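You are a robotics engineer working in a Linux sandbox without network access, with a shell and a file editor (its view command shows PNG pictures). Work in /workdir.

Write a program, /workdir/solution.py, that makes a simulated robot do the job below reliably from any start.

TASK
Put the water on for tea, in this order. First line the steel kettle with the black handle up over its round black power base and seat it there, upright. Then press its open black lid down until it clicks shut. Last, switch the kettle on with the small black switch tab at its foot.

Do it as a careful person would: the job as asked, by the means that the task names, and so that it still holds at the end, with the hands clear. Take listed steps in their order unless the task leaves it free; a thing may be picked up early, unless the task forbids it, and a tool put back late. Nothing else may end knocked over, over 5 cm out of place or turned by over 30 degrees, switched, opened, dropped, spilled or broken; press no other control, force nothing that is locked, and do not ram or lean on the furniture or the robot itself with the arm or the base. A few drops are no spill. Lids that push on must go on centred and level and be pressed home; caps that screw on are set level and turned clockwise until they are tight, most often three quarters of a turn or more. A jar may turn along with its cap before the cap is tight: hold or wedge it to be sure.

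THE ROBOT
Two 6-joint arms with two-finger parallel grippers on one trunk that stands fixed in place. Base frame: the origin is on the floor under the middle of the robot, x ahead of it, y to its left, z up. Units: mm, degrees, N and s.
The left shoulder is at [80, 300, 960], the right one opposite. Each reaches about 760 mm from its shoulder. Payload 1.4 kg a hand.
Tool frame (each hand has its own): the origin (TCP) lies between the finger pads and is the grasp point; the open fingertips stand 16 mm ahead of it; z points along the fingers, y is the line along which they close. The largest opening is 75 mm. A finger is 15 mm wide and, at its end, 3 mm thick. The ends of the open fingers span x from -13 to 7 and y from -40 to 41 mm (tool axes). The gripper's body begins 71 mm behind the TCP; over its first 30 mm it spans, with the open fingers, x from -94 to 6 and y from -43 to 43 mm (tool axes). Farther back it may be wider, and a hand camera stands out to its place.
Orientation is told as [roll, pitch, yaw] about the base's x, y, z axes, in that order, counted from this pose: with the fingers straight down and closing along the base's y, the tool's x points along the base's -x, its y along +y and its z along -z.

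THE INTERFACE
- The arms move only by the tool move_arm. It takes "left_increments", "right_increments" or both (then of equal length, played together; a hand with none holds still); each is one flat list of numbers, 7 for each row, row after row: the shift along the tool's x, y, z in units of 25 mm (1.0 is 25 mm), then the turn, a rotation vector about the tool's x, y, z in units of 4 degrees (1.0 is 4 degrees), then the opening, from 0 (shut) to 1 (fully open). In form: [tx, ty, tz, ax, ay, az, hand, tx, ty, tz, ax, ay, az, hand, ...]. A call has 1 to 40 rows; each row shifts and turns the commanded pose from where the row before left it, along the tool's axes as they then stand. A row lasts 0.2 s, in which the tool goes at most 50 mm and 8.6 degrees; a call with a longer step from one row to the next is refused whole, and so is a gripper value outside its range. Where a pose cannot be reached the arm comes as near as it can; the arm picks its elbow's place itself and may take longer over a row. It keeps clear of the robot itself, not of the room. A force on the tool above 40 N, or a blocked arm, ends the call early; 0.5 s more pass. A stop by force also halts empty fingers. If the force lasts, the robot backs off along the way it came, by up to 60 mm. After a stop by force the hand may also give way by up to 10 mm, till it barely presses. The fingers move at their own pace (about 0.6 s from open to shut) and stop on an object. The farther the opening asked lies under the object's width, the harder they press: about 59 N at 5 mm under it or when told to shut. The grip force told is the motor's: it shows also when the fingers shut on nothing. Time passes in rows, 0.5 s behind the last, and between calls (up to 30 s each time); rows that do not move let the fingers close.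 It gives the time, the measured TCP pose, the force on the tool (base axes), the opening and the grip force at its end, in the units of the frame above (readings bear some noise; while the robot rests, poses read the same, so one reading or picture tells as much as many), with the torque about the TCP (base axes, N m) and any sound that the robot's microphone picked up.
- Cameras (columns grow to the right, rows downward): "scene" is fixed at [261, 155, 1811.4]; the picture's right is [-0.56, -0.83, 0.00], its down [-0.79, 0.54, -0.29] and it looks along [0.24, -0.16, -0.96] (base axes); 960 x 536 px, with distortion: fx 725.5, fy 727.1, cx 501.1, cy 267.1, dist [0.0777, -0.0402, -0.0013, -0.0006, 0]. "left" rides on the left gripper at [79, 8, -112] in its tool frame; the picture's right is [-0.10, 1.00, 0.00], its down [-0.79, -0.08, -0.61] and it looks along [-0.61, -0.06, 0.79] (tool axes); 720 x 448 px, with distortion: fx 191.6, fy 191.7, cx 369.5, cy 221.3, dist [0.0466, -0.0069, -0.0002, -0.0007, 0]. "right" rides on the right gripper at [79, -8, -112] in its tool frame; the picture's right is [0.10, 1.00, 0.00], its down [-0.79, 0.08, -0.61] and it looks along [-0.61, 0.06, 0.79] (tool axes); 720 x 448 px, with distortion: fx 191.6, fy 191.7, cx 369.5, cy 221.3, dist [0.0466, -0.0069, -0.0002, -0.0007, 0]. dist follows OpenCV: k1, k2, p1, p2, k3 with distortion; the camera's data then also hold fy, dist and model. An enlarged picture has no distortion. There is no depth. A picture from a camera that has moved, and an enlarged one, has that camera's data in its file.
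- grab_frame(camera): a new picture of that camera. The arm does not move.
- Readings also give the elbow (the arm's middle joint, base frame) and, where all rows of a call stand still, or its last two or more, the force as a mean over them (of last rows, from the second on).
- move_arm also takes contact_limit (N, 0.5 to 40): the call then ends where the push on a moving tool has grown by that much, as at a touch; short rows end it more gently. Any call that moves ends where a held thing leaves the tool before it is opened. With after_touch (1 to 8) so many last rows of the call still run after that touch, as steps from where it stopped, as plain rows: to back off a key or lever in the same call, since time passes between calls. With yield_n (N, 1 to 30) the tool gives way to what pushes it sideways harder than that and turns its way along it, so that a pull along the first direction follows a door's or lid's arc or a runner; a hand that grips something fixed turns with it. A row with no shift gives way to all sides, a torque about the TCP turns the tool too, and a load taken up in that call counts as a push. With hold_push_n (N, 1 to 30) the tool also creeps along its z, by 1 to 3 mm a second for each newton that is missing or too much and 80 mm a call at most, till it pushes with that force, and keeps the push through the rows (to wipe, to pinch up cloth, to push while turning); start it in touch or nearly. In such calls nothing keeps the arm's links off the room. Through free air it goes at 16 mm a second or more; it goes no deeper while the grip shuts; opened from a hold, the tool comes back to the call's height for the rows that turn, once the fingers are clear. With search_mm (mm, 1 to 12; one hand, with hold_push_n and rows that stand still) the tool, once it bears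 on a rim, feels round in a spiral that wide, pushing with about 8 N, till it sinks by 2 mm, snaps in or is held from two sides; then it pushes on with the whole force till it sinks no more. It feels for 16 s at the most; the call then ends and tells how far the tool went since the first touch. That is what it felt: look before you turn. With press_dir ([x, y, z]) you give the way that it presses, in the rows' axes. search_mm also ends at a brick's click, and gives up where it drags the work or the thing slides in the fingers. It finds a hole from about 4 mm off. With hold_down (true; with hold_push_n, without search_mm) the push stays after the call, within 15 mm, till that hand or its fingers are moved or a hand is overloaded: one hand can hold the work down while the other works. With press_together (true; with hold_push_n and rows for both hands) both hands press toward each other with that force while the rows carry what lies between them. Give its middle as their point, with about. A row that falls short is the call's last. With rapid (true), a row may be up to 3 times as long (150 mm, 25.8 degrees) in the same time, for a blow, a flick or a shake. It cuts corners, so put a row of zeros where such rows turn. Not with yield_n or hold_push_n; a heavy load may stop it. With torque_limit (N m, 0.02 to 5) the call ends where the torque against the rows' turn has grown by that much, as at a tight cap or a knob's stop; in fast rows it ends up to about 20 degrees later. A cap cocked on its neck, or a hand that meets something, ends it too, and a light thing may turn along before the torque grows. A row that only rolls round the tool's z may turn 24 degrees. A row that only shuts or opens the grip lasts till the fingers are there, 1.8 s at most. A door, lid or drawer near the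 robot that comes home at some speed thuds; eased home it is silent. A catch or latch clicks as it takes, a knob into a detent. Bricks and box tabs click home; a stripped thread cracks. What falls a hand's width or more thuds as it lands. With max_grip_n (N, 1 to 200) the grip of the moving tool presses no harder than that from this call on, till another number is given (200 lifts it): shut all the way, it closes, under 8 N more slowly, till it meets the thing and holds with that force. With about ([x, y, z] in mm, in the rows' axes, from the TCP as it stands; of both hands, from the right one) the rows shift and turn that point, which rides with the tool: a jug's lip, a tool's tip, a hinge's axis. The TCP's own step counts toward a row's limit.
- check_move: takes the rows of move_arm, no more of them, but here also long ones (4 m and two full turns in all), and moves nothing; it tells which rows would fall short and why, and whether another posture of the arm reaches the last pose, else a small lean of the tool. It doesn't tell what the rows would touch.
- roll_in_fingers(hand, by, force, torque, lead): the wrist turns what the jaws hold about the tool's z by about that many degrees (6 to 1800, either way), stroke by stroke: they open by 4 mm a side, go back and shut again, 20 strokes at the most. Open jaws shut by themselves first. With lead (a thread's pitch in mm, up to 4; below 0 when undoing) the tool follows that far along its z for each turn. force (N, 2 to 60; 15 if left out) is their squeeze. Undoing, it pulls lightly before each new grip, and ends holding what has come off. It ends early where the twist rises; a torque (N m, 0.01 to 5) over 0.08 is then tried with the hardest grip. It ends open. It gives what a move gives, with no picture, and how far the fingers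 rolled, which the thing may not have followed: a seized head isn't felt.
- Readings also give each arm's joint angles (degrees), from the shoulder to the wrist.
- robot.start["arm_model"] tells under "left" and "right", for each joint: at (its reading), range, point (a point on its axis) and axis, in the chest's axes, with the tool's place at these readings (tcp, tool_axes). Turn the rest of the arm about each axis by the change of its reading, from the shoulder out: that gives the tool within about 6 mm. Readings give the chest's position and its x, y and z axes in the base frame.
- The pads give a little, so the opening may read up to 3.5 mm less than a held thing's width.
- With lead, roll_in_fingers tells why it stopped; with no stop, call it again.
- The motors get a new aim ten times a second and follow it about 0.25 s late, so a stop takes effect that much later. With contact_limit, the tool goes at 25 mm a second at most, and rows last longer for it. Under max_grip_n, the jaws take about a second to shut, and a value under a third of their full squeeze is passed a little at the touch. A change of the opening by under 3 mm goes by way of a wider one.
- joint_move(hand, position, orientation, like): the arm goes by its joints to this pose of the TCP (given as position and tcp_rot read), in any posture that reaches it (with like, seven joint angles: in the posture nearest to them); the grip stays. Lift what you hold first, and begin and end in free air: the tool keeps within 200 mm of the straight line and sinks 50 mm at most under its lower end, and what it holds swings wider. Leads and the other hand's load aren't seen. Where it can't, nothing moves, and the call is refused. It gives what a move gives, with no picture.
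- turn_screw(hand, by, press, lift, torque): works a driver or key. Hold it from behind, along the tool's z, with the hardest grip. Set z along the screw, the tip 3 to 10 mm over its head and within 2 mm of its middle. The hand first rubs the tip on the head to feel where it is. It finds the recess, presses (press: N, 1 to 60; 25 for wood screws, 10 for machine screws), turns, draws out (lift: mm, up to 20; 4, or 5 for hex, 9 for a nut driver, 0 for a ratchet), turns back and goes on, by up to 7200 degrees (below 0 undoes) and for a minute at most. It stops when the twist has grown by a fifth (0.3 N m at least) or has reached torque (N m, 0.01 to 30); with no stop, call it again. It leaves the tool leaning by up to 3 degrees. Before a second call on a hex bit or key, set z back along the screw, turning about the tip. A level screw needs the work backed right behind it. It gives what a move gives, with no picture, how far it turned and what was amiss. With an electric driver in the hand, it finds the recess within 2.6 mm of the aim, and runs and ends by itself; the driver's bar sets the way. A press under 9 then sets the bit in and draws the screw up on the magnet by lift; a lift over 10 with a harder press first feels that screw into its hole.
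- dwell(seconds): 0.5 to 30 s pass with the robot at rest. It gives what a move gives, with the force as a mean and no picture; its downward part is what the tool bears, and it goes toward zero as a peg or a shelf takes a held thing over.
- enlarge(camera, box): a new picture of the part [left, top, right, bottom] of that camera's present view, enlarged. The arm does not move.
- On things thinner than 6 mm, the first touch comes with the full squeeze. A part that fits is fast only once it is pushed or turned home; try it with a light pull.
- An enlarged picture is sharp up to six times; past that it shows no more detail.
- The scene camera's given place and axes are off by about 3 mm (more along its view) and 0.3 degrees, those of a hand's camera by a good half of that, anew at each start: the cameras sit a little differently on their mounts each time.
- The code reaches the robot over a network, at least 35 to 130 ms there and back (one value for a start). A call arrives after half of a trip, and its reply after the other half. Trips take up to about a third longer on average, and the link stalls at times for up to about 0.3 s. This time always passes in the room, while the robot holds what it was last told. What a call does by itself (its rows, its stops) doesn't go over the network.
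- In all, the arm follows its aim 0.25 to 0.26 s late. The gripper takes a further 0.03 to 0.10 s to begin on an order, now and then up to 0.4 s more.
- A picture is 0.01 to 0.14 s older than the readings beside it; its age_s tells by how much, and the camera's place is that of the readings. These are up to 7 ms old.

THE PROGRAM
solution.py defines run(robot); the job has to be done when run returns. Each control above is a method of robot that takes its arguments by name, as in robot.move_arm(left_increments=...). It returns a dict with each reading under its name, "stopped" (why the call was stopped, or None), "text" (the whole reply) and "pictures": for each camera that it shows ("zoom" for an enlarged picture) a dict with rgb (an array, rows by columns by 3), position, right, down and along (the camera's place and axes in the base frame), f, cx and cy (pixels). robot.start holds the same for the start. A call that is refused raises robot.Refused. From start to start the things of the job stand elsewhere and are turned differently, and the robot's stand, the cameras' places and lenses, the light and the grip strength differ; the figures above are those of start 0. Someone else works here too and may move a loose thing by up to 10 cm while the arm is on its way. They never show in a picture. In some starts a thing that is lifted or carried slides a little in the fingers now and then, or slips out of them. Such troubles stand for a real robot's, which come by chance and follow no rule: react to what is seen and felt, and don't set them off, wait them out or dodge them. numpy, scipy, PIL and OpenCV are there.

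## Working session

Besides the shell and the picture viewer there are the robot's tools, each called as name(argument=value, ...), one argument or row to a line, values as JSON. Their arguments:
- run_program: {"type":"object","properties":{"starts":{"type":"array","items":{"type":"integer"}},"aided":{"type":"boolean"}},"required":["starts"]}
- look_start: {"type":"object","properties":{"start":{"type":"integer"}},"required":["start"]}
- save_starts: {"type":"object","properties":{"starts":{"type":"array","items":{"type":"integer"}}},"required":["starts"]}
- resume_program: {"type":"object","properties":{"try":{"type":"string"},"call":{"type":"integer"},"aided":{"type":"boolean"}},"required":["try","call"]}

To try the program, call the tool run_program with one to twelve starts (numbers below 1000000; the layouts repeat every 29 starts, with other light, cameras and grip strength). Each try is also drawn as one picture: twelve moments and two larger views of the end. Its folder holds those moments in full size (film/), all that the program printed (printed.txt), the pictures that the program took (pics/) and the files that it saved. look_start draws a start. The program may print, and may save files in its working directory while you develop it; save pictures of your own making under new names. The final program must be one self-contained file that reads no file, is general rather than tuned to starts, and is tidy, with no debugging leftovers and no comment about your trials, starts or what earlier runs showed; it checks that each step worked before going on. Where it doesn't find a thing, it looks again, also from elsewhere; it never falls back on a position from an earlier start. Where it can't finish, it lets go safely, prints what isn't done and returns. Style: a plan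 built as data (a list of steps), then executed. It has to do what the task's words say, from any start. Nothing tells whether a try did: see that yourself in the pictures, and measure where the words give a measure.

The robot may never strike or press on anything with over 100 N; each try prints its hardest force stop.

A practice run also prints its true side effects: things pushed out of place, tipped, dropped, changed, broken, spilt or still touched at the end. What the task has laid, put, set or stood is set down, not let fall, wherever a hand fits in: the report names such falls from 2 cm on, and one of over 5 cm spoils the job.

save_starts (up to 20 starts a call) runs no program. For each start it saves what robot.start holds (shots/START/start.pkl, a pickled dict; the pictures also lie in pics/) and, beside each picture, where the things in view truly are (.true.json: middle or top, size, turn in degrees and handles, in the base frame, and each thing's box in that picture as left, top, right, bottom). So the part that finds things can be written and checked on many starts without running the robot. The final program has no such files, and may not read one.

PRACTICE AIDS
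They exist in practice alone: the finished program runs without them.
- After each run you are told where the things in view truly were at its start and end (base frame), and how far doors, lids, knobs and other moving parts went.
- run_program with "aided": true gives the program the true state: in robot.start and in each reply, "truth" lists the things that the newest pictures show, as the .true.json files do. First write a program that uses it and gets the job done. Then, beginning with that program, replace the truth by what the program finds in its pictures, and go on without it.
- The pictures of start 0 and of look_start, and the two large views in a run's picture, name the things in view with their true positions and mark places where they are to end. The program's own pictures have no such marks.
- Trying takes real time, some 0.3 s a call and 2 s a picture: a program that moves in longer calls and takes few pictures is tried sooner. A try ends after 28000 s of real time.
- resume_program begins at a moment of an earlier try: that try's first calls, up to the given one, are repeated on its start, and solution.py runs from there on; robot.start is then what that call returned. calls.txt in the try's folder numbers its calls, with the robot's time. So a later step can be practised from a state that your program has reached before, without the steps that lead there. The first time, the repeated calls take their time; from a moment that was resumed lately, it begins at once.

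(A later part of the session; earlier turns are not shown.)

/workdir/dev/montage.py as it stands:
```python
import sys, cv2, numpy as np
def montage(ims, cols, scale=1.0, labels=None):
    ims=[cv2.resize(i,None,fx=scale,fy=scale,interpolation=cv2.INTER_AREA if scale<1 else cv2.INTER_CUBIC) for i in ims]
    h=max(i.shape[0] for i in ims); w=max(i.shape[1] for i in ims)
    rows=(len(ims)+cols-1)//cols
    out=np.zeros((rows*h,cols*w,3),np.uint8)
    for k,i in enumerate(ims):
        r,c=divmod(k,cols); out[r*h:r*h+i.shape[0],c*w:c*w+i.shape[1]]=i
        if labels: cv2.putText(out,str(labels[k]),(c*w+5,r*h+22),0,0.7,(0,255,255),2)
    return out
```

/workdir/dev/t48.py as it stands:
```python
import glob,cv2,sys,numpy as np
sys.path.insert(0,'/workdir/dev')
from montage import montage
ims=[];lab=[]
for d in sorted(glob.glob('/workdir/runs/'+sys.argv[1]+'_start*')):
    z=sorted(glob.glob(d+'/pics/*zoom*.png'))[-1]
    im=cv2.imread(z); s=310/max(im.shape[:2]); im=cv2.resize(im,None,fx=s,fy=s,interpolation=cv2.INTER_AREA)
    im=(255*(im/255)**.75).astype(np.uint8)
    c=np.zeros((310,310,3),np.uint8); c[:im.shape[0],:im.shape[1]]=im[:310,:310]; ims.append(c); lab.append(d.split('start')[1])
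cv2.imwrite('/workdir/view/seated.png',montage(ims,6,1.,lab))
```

```bash
cd /workdir && sed -n 520,900p solution.py
```

```text
    def leeway(self, pose, load=UNLOADED):
        """The least room that any joint has left at this pose; below zero where it is out of reach."""
        joints, miss = min((self.linkage.solve(pose, seed) for seed in (self.joints, self.linkage.rest)),
                           key=lambda solution: round(solution[1]))
        both = np.array([joints, joints + self.sag(joints, load)])
        return min((both - self.linkage.low).min(), (self.linkage.high - both).min()) if miss < 1 else -miss

    def finish(self, reply):
        self.read(reply)
        if reply['stopped']:
            self.command = self.pose
            raise Stopped(reply['stopped'])

    def send_rows(self, rows, **options):
        for first in range(0, len(rows), 40):
            increments = [float(x) for row in rows[first:first + 40] for x in (*row, self.opening)]
            self.finish(self.robot.move_arm(**{self.hand + '_increments': increments}, **options))

    def send_line(self, command, speed):
        poses = [self.command] + path(self.command, command, min(speed * .2, 45), min(speed * .05, 8))
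        steps = [difference(np.eye(4), inverse(a) @ b) for a, b in zip(poses, poses[1:])]
        self.command = command
        self.send_rows([step / np.repeat([25, 4], 3) for step in steps])

    def send_joints(self, command, joints):
        like = np.zeros(len(self.linkage.used))
        like[self.linkage.used] = joints
        angles = Rotation.from_matrix(command[:3, :3] @ FINGERS_DOWN).as_euler('xyz', True)
        try:
            reply = self.robot.joint_move(hand=self.hand, position=command[:3, 3].tolist(),
                                          orientation=angles.tolist(), like=like.tolist())
        except self.robot.Refused:
            self.send_line(command, SLOW)
        else:
            self.command = command
            self.finish(reply)

    def drive(self, goal, speed=None, touching=False):
        """Goes to joint angles: in a straight line if a speed (mm/s) is given, else by the joints."""
        before, sag = self.joints, self.sag(goal, self.load)
        friction = self.FRICTION + self.LOAD_FRICTION * abs(sag)
        aim = goal + sag + self.bias + friction * np.clip((goal - before) / .3, -1, 1)
        aim = np.clip(aim, self.linkage.low + .5, self.linkage.high - .5)
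        command = self.linkage.chain(aim)[0]
        if speed:
            self.send_line(command, speed)
        else:
            self.send_joints(command, aim)
        if not touching:
            sliding = np.clip((self.joints - before) / .3, -1, 1)
            lag = aim - self.joints - self.sag(self.joints, self.load) - friction * sliding
            slack = friction * (1 - abs(sliding))
            self.bias = np.clip(self.bias + .5 * (np.clip(self.bias, lag - slack, lag + slack) - self.bias), -6, 6)

    def sweep(self, goal):
        """Goes a long way by the joints, in stages."""
        stages = int(abs(goal - self.joints).max() // 30) + 1
        for joints in np.linspace(self.joints, goal, stages + 1)[1:]:
            self.drive(joints)

    def go(self, pose, speed=None, touching=False):
        self.drive(self.linkage.solve(pose, self.joints)[0], speed, touching)

    def go_exactly(self, pose, speed):
        for _ in range(3):
            self.go(pose, speed)
            if (apart(self.pose, pose) < [1.5, .7]).all():
                break

    def relax(self):
        """Stops bearing or pressing anything."""
        self.load, self.bias = self.UNLOADED, np.zeros(6)
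        with suppress(Stopped):
            self.go(self.pose, SLOW, touching=True)

    def set_opening(self, opening, squeeze=200):
        self.opening = opening
        self.send_rows([np.zeros(6)] * 5, max_grip_n=squeeze)


# ---------------------------------------------------------------------------- the job

def handle_grasp(skew, roll, side=1):
    """Fingers above and below the handle's top bar, so that the kettle cannot swing in them.

    They come in skew to the bar, from one side or the other, which keeps them off the open lid.
    A roll about the bar leaves the wrist room to bear the weight, but makes the hold less firm.
    """
    return shift(GRIP_POINT) @ turn(-side * roll * X) @ pointing(180. - side * skew, 0, -side * 90.)


def fingertip(place, direction):
    return shift(place) @ direction @ shift(-FINGERTIP)


def knob_pinch(direction, lid):
    """Fingers on the lid's knob; they turn with the lid only as far as the knob cannot pivot in them."""
    turned = turn(lid * Y) @ direction @ turn(-lid * direction[1, 1] * Y)
    return fingertip(apply(lid_frame(lid), KNOB), turned) @ shift([2, 0, 11])


def way_to_knob(direction):
    pinch = knob_pinch(direction, 0)
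    return shift(-170 * direction[:3, 2] * [1, 1, 0] + 10 * Z) @ pinch, pinch @ shift(-45 * Z), pinch


CARRYING_GRASPS = [handle_grasp(45, 15), handle_grasp(54, 10)]
TURNING_GRASPS = CARRYING_GRASPS + [handle_grasp(45, 15, -1), handle_grasp(54, 10, -1), handle_grasp(42, 22)]
RIGHTING_GRASPS = TURNING_GRASPS + [handle_grasp(52, 30), handle_grasp(52, 38)]
TURNS = (0, 25, -25, 40, -40, 55, -55)
LID_FINGERS = [pointing(towards, dip, -90.) for dip in (30, 24, 17) for towards in (165, 150)]
KNOB_FINGERS = [pointing(towards, dip, 0.) for sides in ((105, 120, 135, 220), (150, 210, 90))
                for dip in (32, 24, 16) for towards in sides]
LID_LIFTS = (82, 87, 77, 84, 90, 80)  # it stays up only if let go near its stop, and the hand is no gauge of that
TAB_FINGERS = [pointing(185, dip, 0.) for dip in (55, 48, 42)]
GRASP_OPENING, KNOB_OPENING, STAND_OFF, CARRY_HEIGHT = .75, .6, 95., 38.
HANDLE_FROM_ARM = 226.
SWINGS = [lattice([10, 30, 20], 10) - 10 * Y, lattice([12, 36, 48], 12) - 12 * Y]
LEANING_ON_BASE = [turn(side * Z) @ shift([115, 0, 18]) @ turn(14 * Y) for side in range(0, 360, 30)]
WORK_AREA = lattice([220, 330, 0], 110) + [600, 50, 0]


class Job:
    """What is known of kettle and base, and the moves of which the plan is made."""

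    def __init__(self, robot):
        self.robot, self.arm, self.idle_arm = robot, Arm(robot, 'left'), Arm(robot, 'right')
        self.counter, self.lid = COUNTER_HEIGHT, LID_OPEN
        self.kettle = self.base = None  # in the room, as the scene camera has them
        self.near = None  # the kettle as the hand's camera and the arm's readings have it
        self.grasp, self.grip = CARRYING_GRASPS[0], None  # the hand in the kettle's frame, as meant and as it holds
        self.first_place = None  # where it first stood; there the counter is known to bear it
        self.read_level = 0.  # how much higher the hand read than it was when it took hold
        self.close_by, self.lid_lifts = False, list(LID_LIFTS)

    # -- looking

    def hand_view(self):
        view = View(self.robot.grab_frame(camera=self.arm.hand)['pictures'][self.arm.hand])
        view.hide([apply(self.arm.pose, part) for part in hand_parts(self.arm.gap)], 1.5)
        return view

    def scene_view(self, around=None):
        """The scene camera's picture, whole or enlarged about some points, with the arms masked."""
        if around is None:
            view = View(self.robot.grab_frame(camera='scene')['pictures']['scene'])
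        else:
            whole = View(self.robot.start['pictures']['scene'])
            pixels = np.clip(whole.pixels(around), 0, whole.free.shape[::-1])
            frame = [int(x) for x in (*pixels.min(0), *pixels.max(0))]
            view = View(self.robot.enlarge(camera='scene', box=frame)['pictures']['zoom'])
        held = self.grip is not None
        view.hide(self.arm.parts(tool=self.kettle @ self.grip if held else None), 4 if held else 12)
        view.hide(self.idle_arm.parts(), 12)
        return view

    def find_kettle(self, view, poses, offsets, width, spread, tries):
        """The best fit of the kettle; the lid is taken to have moved where it fits clearly better so."""
        same, moved_lid = (partial(kettle_outline, lid=lid) for lid in (self.lid, LID_OPEN - self.lid))
        found = view.search(same, poses, offsets, width, spread, tries)
        if found.share > .8 and len(poses) == 1:
            other = view.fit(moved_lid, found.pose, found.pose, spread)
        else:
            other = view.search(moved_lid, [found.pose] + poses, offsets, width, spread, tries)
        rival = view.fit(same, other.pose, other.pose, spread, (3, 3))
        if other.share > .8 and other.merit() > 1.12 * max(found.merit(), rival.merit(), 29):
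            self.lid, found = LID_OPEN - self.lid, other
        return found

    def spot_kettle(self, view, slack):
        """The kettle as it stood if it still shows so, or else anywhere on the counter or the base's rim."""
        spread, yaws = [30, 30, 8 * slack, 3 * slack, 3 * slack, 15], range(0, 360, 12)
        nearby, found = lattice([20, 20, 0], 5), Fit(None, 0, 0.)
        if self.kettle is not None:
            height = SEAT_HEIGHT if self.base is not None and self.gap_to_base() < BASE_RADIUS else 0.
            found = self.find_kettle(view, [self.standing(height)], nearby, 4 * slack, spread, 1)
            if found.shows(45, .92):
                return found.pose
        if not found.shows(45, .8):
            places = [shift(place + self.counter * Z) for place in WORK_AREA]
            places += [] if self.base is None else [self.base @ leaning for leaning in LEANING_ON_BASE]
            poses = [place @ turn(yaw * Z) for place in places for yaw in yaws]
            outline = partial(kettle_outline, lid=self.lid)
            found = view.search(outline, poses, lattice([50, 50, 0], 10), 6 * slack, spread, 8)
        place = found.pose if leans(found.pose) else shift(found.pose[:3, 3])
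        poses = [found.pose] + [place @ turn(yaw * Z) for yaw in yaws]
        found = self.find_kettle(view, poses, nearby, 4 * slack, spread, len(poses))
        return found.pose if found.shows(45, .65) else None

    def spot_base(self, view, places):
        """The base where it was if it still shows there, or else near one of the places."""
        view.hide([apply(self.kettle, part) for part in kettle_parts(self.lid)], 4)
        flat = [.1, .01, .01, .01]
        if self.base is not None:
            before = upright([*self.base[:2, 3], self.counter])
            found = view.fit(base_outline, before, before, [2, 2, *flat], (5, 4, 3, 3))
            if found.shows(15, .5):
                return found.pose
        poses = [upright([x, y, self.counter]) for x, y, _ in places]
        found = view.search(base_outline, poses, lattice([56, 56, 0], 7), 6, [30, 30, *flat], 5)
        inside = view.pixels(apply(found.pose, ring(np.arange(0, 360, 20)) * 50 + SEAT_HEIGHT * Z))[None]
        light = view.sample(view.layers[..., 1], inside)[view.sample(view.free, inside) > 0]
        dark = len(light) > 3 and np.median(light) < view.darkness
        return found.pose if found.shows(24, .55) and dark else None

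    def look_out(self, yaw):
        """Holds the hand high and near the shoulder, where it hides nothing and sees the counter."""
        place = self.arm.linkage.points[1] + 330 * ring(yaw) + 220 * Z
        self.swing(shift(place) @ pointing(yaw, 46, 0.), 100)

    def survey(self):
        """Finds kettle and base with the scene camera; failing that, from elsewhere and with the hand's."""
        self.heed_clicks()
        kettle = base = None
        for yaw, camera in ((None, 'scene'), (-50, 'scene'), (10, 'scene'), (-25, 'hand'), (-50, 'hand')):
            if yaw is not None:
                self.look_out(yaw)
            view = self.scene_view() if camera == 'scene' else self.hand_view()
            if kettle is None:
                kettle = self.spot_kettle(view, 1 if camera == 'scene' else 2)
                if kettle is not None and self.kettle is None:
                    self.counter = kettle[2, 3]
            if kettle is not None:
                self.kettle = kettle
                base = self.spot_base(view, WORK_AREA)
                if base is None and self.base is not None and not self.stands_free():
                    base = self.base
            if base is not None:
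                self.base = base
                return
        raise Trouble('the kettle was not found' if kettle is None else 'the base was not found')

    def gauge_counter(self):
        """Takes the counter's height from the kettle where it first stands, seen enlarged as it will be later."""
        if self.first_place is None:
            self.look_over()
            self.counter = self.kettle[2, 3]
            self.survey()
            self.first_place = self.standing(0.)[:3, 3]

    def look_close(self, doubt=10, turn_doubt=4):
        """Finds the kettle with the hand's camera, within about that many mm of where it is expected."""
        view = self.hand_view()
        axes = (Y, self.grasp[:3, 1] * np.sign(self.grasp[1, 1]))
        swung = [self.near @ turn_about(GRIP_POINT, angle * axis) for angle in range(-42, 20, 6) for axis in axes]
        askew = [turn_about(view.eye, 5 * axis) @ self.near for axis in (X, Y, Z, -X, -Y, -Z)]
        fits = []
        for poses, extent in (([], doubt), (swung, 10), (askew, max(doubt, 35))):
            offsets = lattice([extent] * 3, 5)
            fits.append(self.find_kettle(view, [self.near] + poses, offsets, 4, np.repeat([20, turn_doubt], 3), 4))
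            if fits[-1].shows(24, .8):
                break
        found = max(fits, key=lambda fit: fit.merit() * (1.3 if fit is fits[0] else 1))
        swung_in_hand = self.grip is not None and (apart(self.near, found.pose) > [15, 5]).any()
        if found.merit() < 16 or found.share < (.76 if swung_in_hand else .62):
            raise Trouble('the hand does not see the kettle where it was')
        self.near = found.pose
        return view

    def look_under(self, view):
        """Places the base relative to the kettle, from a hand's view in which the kettle was just found."""
        view.hide([apply(self.near, part) for part in kettle_parts(self.lid)], 2)
        to_hand = self.near @ inverse(self.kettle)
        expected = to_hand @ upright([*self.base[:2, 3], self.counter])
        for extent, doubt, count, share in ((20, 20, 15, .55), (0, 2, 8, .7), (110, 20, 25, .7)):
            found = view.search(base_outline, [expected], lattice([extent, extent, 0], 4), 4,
                                [doubt, doubt, 3, 1, 1, .01], 1)
            if found.shows(count, share):
                self.base = inverse(to_hand) @ found.pose
                return True
        return False

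    def look_past_hand(self):
        """Finds the kettle from above while the hand hides its handle, so only about as it was turned."""
        at_hand = shift((self.near - self.kettle)[:3, 3] * [1, 1, 0]) @ self.kettle
        poses = [self.kettle] + [at_hand @ turn(yaw * Z) for yaw in range(-16, 17, 8)]
        found = self.find_kettle(self.scene_view(), poses, lattice([40, 40, 0], 5), 4, [30, 30, 8, 3, 3, 8], 2)
        if found.shows(45, .65):
            self.kettle = found.pose

    def look_over(self):
        """Finds the kettle with the scene camera, enlarged to take in the base as well."""
        view = self.scene_view(np.vstack([apply(self.kettle, box([-100, -120, 0], [140, 100, 300])),
                                          self.base[:3, 3] + box([-150, -150, 0], [150, 150, 0])]))
        found = self.find_kettle(view, [self.kettle], lattice([12, 12, 0], 4), 4, [15, 15, 8, 3, 3, 4], 1)
        for swings, extent in zip(SWINGS, (24, 40)):
            if found.share < .75 and self.grip is not None:
                poses = [self.kettle @ turn_about(GRIP_POINT, swing) for swing in swings]
                swung = self.find_kettle(view, poses, lattice([extent, extent, 0], 8), 6, [20, 20, 12, 8, 8, 8], 10)
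                found = swung if swung.shows(50, .8) else found
        if found.shows(35, .6):
            self.kettle = found.pose
        return view

    def sees_base(self, hand_view, scene_view):
        """Finds the base anew: with the hand's camera once the kettle is over it, or else from above."""
        if self.gap_to_base() < 50 and self.look_under(hand_view):
            return True
        base = self.spot_base(scene_view, self.base[:3, 3] + lattice([110, 110, 0], 110))
        self.base = self.base if base is None else base
        return base is not None

    def standing(self, height):
        """The kettle where it is, but upright and at that height over the counter."""
        return upright([*self.kettle[:2, 3], self.counter + height], heading(self.kettle[:3, 0]))

    def gap_to_base(self):
        return np.linalg.norm(self.kettle[:2, 3] - self.base[:2, 3])

    def stands_free(self):
        return self.gap_to_base() > BASE_RADIUS + BODY_RADII[0] - 3

    # -- moving the empty hand

    def make_room(self):
        """Turns the idle arm out to its side, away from the counter and from the working hand."""
        self.idle_arm.sweep(self.idle_arm.linkage.rest - [28, 0, 0, 0, 0, 0])

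    def clearance(self, joints):
        """How far arm and hand stay from the kettle and the counter at these joint angles."""
        points = np.vstack([(part[:, None] + part).reshape(-1, 3) / 2 for part in self.arm.parts(joints)[1:]])
        if self.kettle is None:
            return points[:, 2].min() - self.counter - HINGE[2] - LID_LENGTH
        local = apply(inverse(self.kettle), points)
        beside, above = np.hypot(local[:, 0], local[:, 1]) - BODY_RADII[0], local[:, 2] - HINGE[2] - KNOB[2]
        return min(np.hypot(np.maximum(beside, 0), np.maximum(above, 0)).min(),
                   cdist(local, np.vstack([HANDLE, TAB[:3, 3]])).min() - 15,
                   cdist(local, [apply(lid_frame(self.lid), LID_MIDDLE * X)]).min() - LID_RADIUS,
                   2 * (points[:, 2].min() - self.counter))

    def swing_over(self, pose, room):
        """Goes over to a pose with the shoulder raised till there is that much room; gives the joints there."""
        start, goal = self.arm.joints, self.arm.linkage.solve(pose, self.arm.joints)[0]
        for lift in range(0, 70, 8):
            rise = np.array([0, -lift, 0, 0, 0, 0])
            if all(self.clearance(start + rise + t * (goal - start)) > room for t in np.linspace(.1, .9, 12)):
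                break
        if lift:
            self.arm.sweep(start + rise)
        self.arm.sweep(goal + rise)
        return goal

    def swing(self, pose, room):
        self.arm.sweep(self.swing_over(pose, room))

    @staticmethod
    def choose(options, leeway, ample=12):
        """The first option that leaves the joints ample room, or else the roomiest."""
        rooms = []
        for option in options:
            rooms.append(leeway(option))
            if rooms[-1] >= ample:
                return option
        if max(rooms) < 0:
            raise Trouble('the kettle is out of reach')
        return options[int(np.argmax(rooms))]

    def close_in(self, target, tolerance, speed):
        """Brings the hand to a pose in the kettle's frame, by sight."""
        self.close_by = True
        for _ in range(5):
            self.arm.go_exactly(self.near @ target, speed)
            self.look_close(turn_doubt=1)
            if (apart(self.arm.pose, self.near @ target) < [tolerance, tolerance]).all():
                return
        if (apart(self.arm.pose, self.near @ target) > [2 * tolerance, 2 * tolerance]).any():
            raise Trouble('the hand does not get to its place')

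    def press(self, target, forces):
        """Pushes the fingertips down at a pose in the kettle's frame, ever harder till it clicks or holds."""
        clicks = self.arm.clicks
        with suppress(Stopped):
            for force in forces:
                self.arm.load = (force * Z, FINGERTIP)
                self.arm.go(self.near @ target, GENTLE if force == 0 else SLOW, touching=True)
                if self.arm.clicks > clicks:
                    break
        self.arm.load = Arm.UNLOADED
        self.arm.go(self.near @ shift(35 * Z) @ target, SLOW)
```

```bash
cd /workdir && sed -n 900,1281p solution.py; python3 dev/t48.py 077
```

```text
    def back_off(self):
        if self.close_by:
            self.arm.go(self.arm.pose @ shift(-STAND_OFF * Z), FAST)
        self.close_by = False

    # -- seating the kettle

    def over_base(self, height):
        """The kettle at a height over its base, turned so that handle and tab are easy to reach."""
        yaw = heading(self.base[:3, 3] - self.arm.linkage.points[0]) + HANDLE_FROM_ARM
        return self.base @ upright(height * Z, yaw - heading(self.base[:3, 0]))

    def grasp_leeway(self, grasp, start, end):
        """The room that the joints have while they take the kettle from one pose to another."""
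        load, start, end = self.weight(grasp), start @ grasp, end @ grasp
        return min(*(self.arm.leeway(pose @ shift(-STAND_OFF * Z)) + 4 for pose in (start, end)),
                   *(self.arm.leeway(pose, load) for pose in [start] + path(start, end, 130, 40)))

    def make_handy(self):
        """Where no firm grasp reaches all the way to the base, first stands the kettle anew at its own place."""
        seat = self.over_base(SEAT_HEIGHT)
        turned = [upright(self.first_place, heading(self.kettle[:3, 0]) + angle) for angle in TURNS]
        handy = self.choose([self.kettle] + turned, lambda option: max(
            self.grasp_leeway(grasp, option, seat) for grasp in CARRYING_GRASPS), 5)
        if handy is not self.kettle:
            self.approach(RIGHTING_GRASPS if leans(self.kettle) else TURNING_GRASPS, handy)
            self.take_handle()
            self.lift_kettle()
            self.put_down(handy)
            self.survey()

    def approach(self, grasps, goal):
        """Picks a grasp that reaches the goal, and comes down behind the handle if that has stayed put."""
        planned_for, lid = self.kettle, self.lid
        self.grasp = self.choose(grasps, lambda option: self.grasp_leeway(option, planned_for, goal))
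        joints = self.swing_over(self.kettle @ self.grasp @ shift(-STAND_OFF * Z), 100)
        self.survey()
        if (apart(planned_for, self.kettle) > [12, 6]).any() or self.lid != lid:
            raise Trouble('the kettle is no longer as it was')
        self.arm.sweep(joints)

    def approach_handle(self):
        self.approach(CARRYING_GRASPS, self.over_base(SEAT_HEIGHT))

    def take_handle(self):
        self.arm.set_opening(GRASP_OPENING)
        self.near = self.kettle
        self.look_close(35)
        for distance, tolerance, speed in ((55, 5, FAST), (20, 3.5, SLOW), (0, 2.2, GENTLE)):
            self.close_in(self.grasp @ shift(-distance * Z), tolerance, speed)
        self.arm.set_opening(0.)
        if not 1.6 * HANDLE_RADIUS < self.arm.gap < 3 * HANDLE_RADIUS:
            raise Trouble('the fingers have not got the handle')
        self.look_close()
        self.look_past_hand()
        self.grip = inverse(self.near) @ self.arm.pose
        if self.stands_free():
            self.kettle = self.standing(0.)
        self.read_level = self.arm.pose[2, 3] - (self.kettle @ self.grip)[2, 3]

    @staticmethod
    def weight(grip, share=1.):
        return -share * KETTLE_WEIGHT * Z, apply(inverse(grip), KETTLE_MIDDLE)

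    def bear(self, share):
        self.arm.load = self.weight(self.grip, share)

    def shift_kettle(self, goal, touching=False):
        """One short move of the held kettle, with its pose kept up by the arm's readings."""
        if self.arm.gap < HANDLE_RADIUS:
            raise Trouble('the kettle has slipped out of the fingers')
        before, hand = self.arm.pose, self.kettle @ self.grip
        try:
            self.arm.go(moved(before, difference(hand, goal @ self.grip)), touching=touching)
        finally:
            self.kettle = moved(hand, difference(before, self.arm.pose)) @ inverse(self.grip)

    def watch(self):
        """Finds the held kettle in the fingers and in the room; gives both cameras' views."""
        self.heed_clicks()
        hand, self.near = self.kettle @ self.grip, self.arm.pose @ inverse(self.grip)
        hand_view = self.look_close()
        self.grip = inverse(self.near) @ self.arm.pose
        self.kettle = hand @ inverse(self.grip)
        scene_view = self.look_over()
        # Where the cameras disagree on how the kettle hangs, the one that sees all of it counts.
        if tilt(self.grip @ inverse(hand) @ self.kettle) > 12:
            self.grip = inverse(self.kettle) @ hand
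        # A picture from above tells height poorly; a loaded hand is never much higher than it reads.
        excess = (self.kettle @ self.grip)[2, 3] - (self.arm.pose[2, 3] - self.read_level) - 4
        if excess > 0:
            sight = self.kettle[:3, 3] - scene_view.eye
            self.kettle = shift(excess * sight / -sight[2]) @ self.kettle
        return hand_view, scene_view

    def lift_kettle(self):
        place = self.kettle
        for share, height in ((.4, 0), (.8, 0), (1., 22)):
            self.bear(share)
            self.shift_kettle(shift(height * Z) @ place, touching=True)

    def carry_kettle(self):
        """Carries the kettle over and brings it down in stages, as long as it is seen to be lined up."""
        tries_when_low = misses = 0
        for _ in range(60):
            views = self.watch()
            if (apart(self.grip, self.grasp) > [18, 13]).any():
                raise Trouble('the kettle has slid in the fingers')
            if self.lid_fell_early():
                raise Trouble('the lid has fallen shut')
            sees_base = self.sees_base(*views)
            gap, seat = self.gap_to_base(), inverse(self.over_base(SEAT_HEIGHT)) @ self.kettle
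            misses = misses + 1 if gap < 25 and not sees_base else 0
            if misses > 4:
                raise Trouble('the base is not under the kettle')
            low = seat[2, 3] < 14
            tries_when_low += low
            if sees_base and low and gap < 2 + .4 * tries_when_low and tilt(seat) < 2.5:
                return
            if gap < 8 and misses < 2:
                self.shift_kettle(self.over_base(SEAT_HEIGHT + 9 if sees_base else CARRY_HEIGHT))
                continue
            clear = gap < 16 or righted(self.kettle)[2, 3] > self.counter + BASE_HEIGHT + 5
            step = path(self.kettle, self.over_base(CARRY_HEIGHT), 36, 12)[0] if clear else self.kettle
            if gap > 36 or not clear:
                step = upright([*step[:2, 3], self.counter + CARRY_HEIGHT], heading(step[:3, 0]))
            self.shift_kettle(step)
        raise Trouble('the kettle does not get over its base')

    def lower_kettle(self):
        self.set_down(self.over_base(SEAT_HEIGHT))

    def hand_over(self, pose):
        """Lets what is under the kettle take its weight, bit by bit."""
        (force, point), bias = self.arm.load, self.arm.bias
        for share in (.7, .35, 0.):
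            self.arm.load, self.arm.bias = (share * force, point), share * bias
            self.shift_kettle(shift(-2 * Z) @ pose, touching=True)

    def set_down(self, place):
        for pose in path(self.kettle, shift(-3 * Z) @ place, 8, 4):
            self.shift_kettle(pose, touching=pose[2, 3] < place[2, 3] + 5)
        self.hand_over(place)
        self.release()

    def stand_up(self):
        """Lands a tilted kettle on its edge and tips it upright, in a grip light enough for it to pivot."""
        landed = shift((self.counter - righted(self.kettle)[2, 3]) * Z) @ self.kettle
        self.shift_kettle(landed, touching=True)
        self.hand_over(landed)
        self.arm.set_opening(0., squeeze=12)
        self.arm.load = (-.45 * KETTLE_WEIGHT * Z, np.zeros(3))
        self.look_over()
        place, edge = righted(self.kettle), shift(lowest_edge(self.kettle))
        hand, start = self.kettle @ self.grip, self.arm.pose
        for pose in path(self.kettle @ edge, place @ edge, 8, 4):
            travel = shift((pose @ inverse(edge) @ self.grip)[:3, 3] - hand[:3, 3])
            self.arm.go(travel @ start, touching=True)
        self.kettle, self.grip = place, inverse(place) @ travel @ hand
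        self.hand_over(place)
        self.release()

    def follow(self):
        """Keeps track of the held kettle, from above alone if the hand's camera has lost it."""
        try:
            self.watch()
        except Trouble:
            hand = self.kettle @ self.grip
            self.look_over()
            self.grip = inverse(self.kettle) @ hand
        self.bear(1.)

    def put_down(self, place):
        """Takes the kettle to a place on the counter and leaves it standing there.

        One that has swung far in the fingers goes as it hangs. If it does not get to the place,
        it comes down where it is.
        """
        firm = True
        for _ in range(20):
            self.follow()
            firm &= apart(self.grip, self.grasp)[1] < 13 and self.arm.leeway(place @ self.grip, self.arm.load) > 0
            now = self.kettle if firm else righted(self.kettle)
            goal = place if firm else shift(place[:3, 3] - now[:3, 3]) @ now
            if np.linalg.norm(goal[:2, 3] - now[:2, 3]) < (10 if firm else 15) and apart(now, goal)[1] < 5:
                break
            height = 14 + BASE_HEIGHT * (np.linalg.norm(now[:2, 3] - self.base[:2, 3]) < 2 * BASE_RADIUS)
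            lacking = self.counter + height - righted(self.kettle)[2, 3]
            step = shift(lacking * Z) @ now if lacking > 10 else path(now, shift(height * Z) @ goal, 36, 12)[0]
            self.shift_kettle(step @ inverse(now) @ self.kettle)
        if firm:
            self.set_down(self.standing(0.))
        else:
            self.stand_up()
        self.leave_handle()

    def release(self):
        self.arm.relax()
        self.arm.set_opening(GRASP_OPENING)
        self.near, self.grip = self.arm.pose @ inverse(self.grip), None

    def leave_handle(self):
        self.look_close()
        for distance, speed in ((35, SLOW), (STAND_OFF, FAST)):
            self.arm.go(self.near @ self.grasp @ shift(-distance * Z), speed)
        self.close_by = False

    def is_seated(self):
        """A kettle that stands level and near the middle of the base is down in its recess."""
        if self.near is None or self.gap_to_base() > 25:
            return False
        views = self.look_close(20), self.look_over()
        if tilt(self.kettle) > 1.6:
            return False
        self.kettle = self.standing(SEAT_HEIGHT)
        return self.sees_base(*views) and self.gap_to_base() < 7.5

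    # -- lid and switch

    def heed_clicks(self):
        """A jolt can make the lid fall shut before its turn; a click tells of that sooner than a picture."""
        if self.arm.clicks:
            self.arm.clicks, self.lid = 0, 0.

    def lid_fell_early(self):
        return self.lid == 0 and len(self.lid_lifts) > 0

    def keep_lid_open(self):
        while self.lid_fell_early() and self.stands_free():
            self.lift_lid(self.lid_lifts.pop(0))
            self.survey()

    def lift_lid(self, angle):
        """Takes the lid up by its knob. Close to that, the camera sees too little of the kettle to tell its turn."""
        self.near = self.kettle
        fingers = self.choose(KNOB_FINGERS, lambda option: min(
            self.arm.leeway(self.near @ pose) for pose in (*way_to_knob(option), knob_pinch(option, LID_OPEN))), 8)
        overview, close, pinch = way_to_knob(fingers)
        self.arm.set_opening(KNOB_OPENING)
        self.swing(self.near @ overview, 40)
        self.look_close(35)
        self.arm.go_exactly(self.near @ close, FAST)
        self.close_by = True
        self.look_close(turn_doubt=.3)
        self.arm.go_exactly(self.near @ pinch, SLOW)
        self.arm.set_opening(0., squeeze=7)
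        for lid in np.linspace(0, angle, 7)[1:]:
            self.arm.go(self.near @ knob_pinch(fingers, lid), SLOW, touching=True)
        self.lid = LID_OPEN
        self.arm.set_opening(KNOB_OPENING)
        self.back_off()

    def shut_lid(self):
        knob = apply(lid_frame(0.), KNOB)
        behind = apply(lid_frame(LID_OPEN), KNOB) + 40 * X
        fingers = self.choose(LID_FINGERS, lambda option: min(
            self.arm.leeway(self.near @ fingertip(place, option)) for place in (behind, knob - 20 * X)))
        self.arm.set_opening(0.)
        self.swing(self.near @ fingertip(behind + 40 * X + 15 * Z, fingers), 25)
        self.look_close(30)
        self.close_in(fingertip(behind, fingers), 4, SLOW)
        clicks = self.arm.clicks
        for lid in (55, 35, 18):
            self.arm.go(self.near @ fingertip(apply(lid_frame(lid), KNOB) - 6 * X + 6 * Z, fingers), SLOW)
        self.press(fingertip(knob - 8 * X - 4 * Z, fingers), (0, 3) if self.arm.clicks > clicks else (0, 3, 6, 9))
        self.arm.go(self.near @ fingertip(behind + 20 * Z, fingers), FAST)
        self.close_by = False

    def lid_is_shut(self):
        self.look_close(30)
        return self.lid == 0

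    def find_tab(self):
        """From the tab's side the handle tells nothing of how the kettle is turned, so several turns are tried."""
        poses = [self.near @ turn(angle * Z) for angle in range(-12, 13, 3)]
        found = self.find_kettle(self.hand_view(), poses, lattice([5, 5, 5], 5), 4, np.repeat([20, 2], 3), len(poses))
        if not found.shows(24, .7):
            raise Trouble('the hand does not see the switch')
        self.near = found.pose

    def press_tab(self):
        fingers = self.choose(TAB_FINGERS, lambda option: self.arm.leeway(self.near @ TAB @ fingertip(-12 * Z, option)))
        self.swing(self.near @ TAB @ fingertip([55, 0, 95], fingers), 30)
        self.look_close(35)
        self.close_in(TAB @ fingertip([10, 0, 35], fingers), 5, FAST)
        self.find_tab()
        self.close_in(TAB @ fingertip([3, 0, 12], fingers), 3, SLOW)
        self.press(TAB @ fingertip([3, 0, -11], fingers), (0, 2, 4, 7))

    def lamp_is_lit(self):
        """The tab has a blue lamp that shines while the kettle heats."""
        view = self.look_close()
        patch = view.pixels(apply(self.near @ TAB, lattice([12, 12, 0], 1) - [5, 0, 6]))
        red, _, blue = view.sample(view.rgb, patch[None])[0].T
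        return np.sum((blue > red + 25) & (blue > 1.6 * red)) > 12

    def clear_away(self):
        self.back_off()
        self.arm.drive(self.arm.joints + [0, -15, 0, 0, 0, 0])

    def hand_is_clear(self):
        return self.clearance(self.arm.joints) > 40

    # -- after trouble

    def refuge(self):
        """Where the kettle would stand if lowered as it hangs, but kept off the base and near the way it came."""
        self.follow()
        below = righted(self.kettle)
        way = upright(self.first_place, heading(self.base[:3, 3] - self.first_place))
        room = apart(way, self.base)[0] - BASE_RADIUS - BODY_RADII[0] - 30
        spot = np.clip(apply(inverse(way), below[:3, 3]), [0, -25, 0], [max(room, 0), 15, 0])
        return upright(apply(way, spot), heading(below[:3, 0]))

    def let_go(self):
        """Sets down what the hand still holds, and takes the hand away from the kettle."""
        for _ in range(2):
            if self.grip is not None and self.arm.gap > HANDLE_RADIUS:
                with suppress(Trouble):
                    self.put_down(self.refuge())
        if self.grip is not None:
            self.release()
        self.arm.relax()
        if self.arm.gap > HANDLE_RADIUS:
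            self.arm.set_opening(GRASP_OPENING)
        self.back_off()

    def recover(self):
        self.let_go()
        self.survey()
        self.near = self.kettle

    def give_up(self):
        for move in (self.let_go, self.clear_away):
            with suppress(Trouble, self.robot.Refused):
                move()


# ---------------------------------------------------------------------------- the plan

Step = namedtuple('Step', 'aim moves check attempts')

PLAN = [
    Step('seat the kettle on its base',
         [Job.make_room, Job.survey, Job.gauge_counter, Job.make_handy, Job.keep_lid_open, Job.approach_handle,
          Job.take_handle, Job.lift_kettle, Job.carry_kettle, Job.lower_kettle, Job.leave_handle],
         Job.is_seated, 10),
    Step('press the lid shut', [Job.shut_lid], Job.lid_is_shut, 4),
    Step('switch the kettle on', [Job.press_tab], Job.lamp_is_lit, 5),
    Step('take the hand clear', [Job.clear_away], Job.hand_is_clear, 2),
]


def carry_out(job, step):
    """Makes the step's moves, anew if need be, till its check shows that it is done."""
    setbacks = Trouble, job.robot.Refused
    for _ in range(step.attempts):
        try:
            for move in step.moves:
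                move(job)
        except setbacks as setback:
            print(f'While trying to {step.aim}: {setback}.')
            with suppress(*setbacks):
                job.recover()
        if job.grip is not None:
            return False
        with suppress(*setbacks):
            if step.check(job):
                return True
            job.back_off()
    return False


def run(robot):
    job = Job(robot)
    for number, step in enumerate(PLAN):
        if not carry_out(job, step):
            job.give_up()
            print('Not done: ' + '; '.join(left.aim for left in PLAN[number:]) + '.')
            return
    print('The kettle is on its base, shut and switched on.')
```

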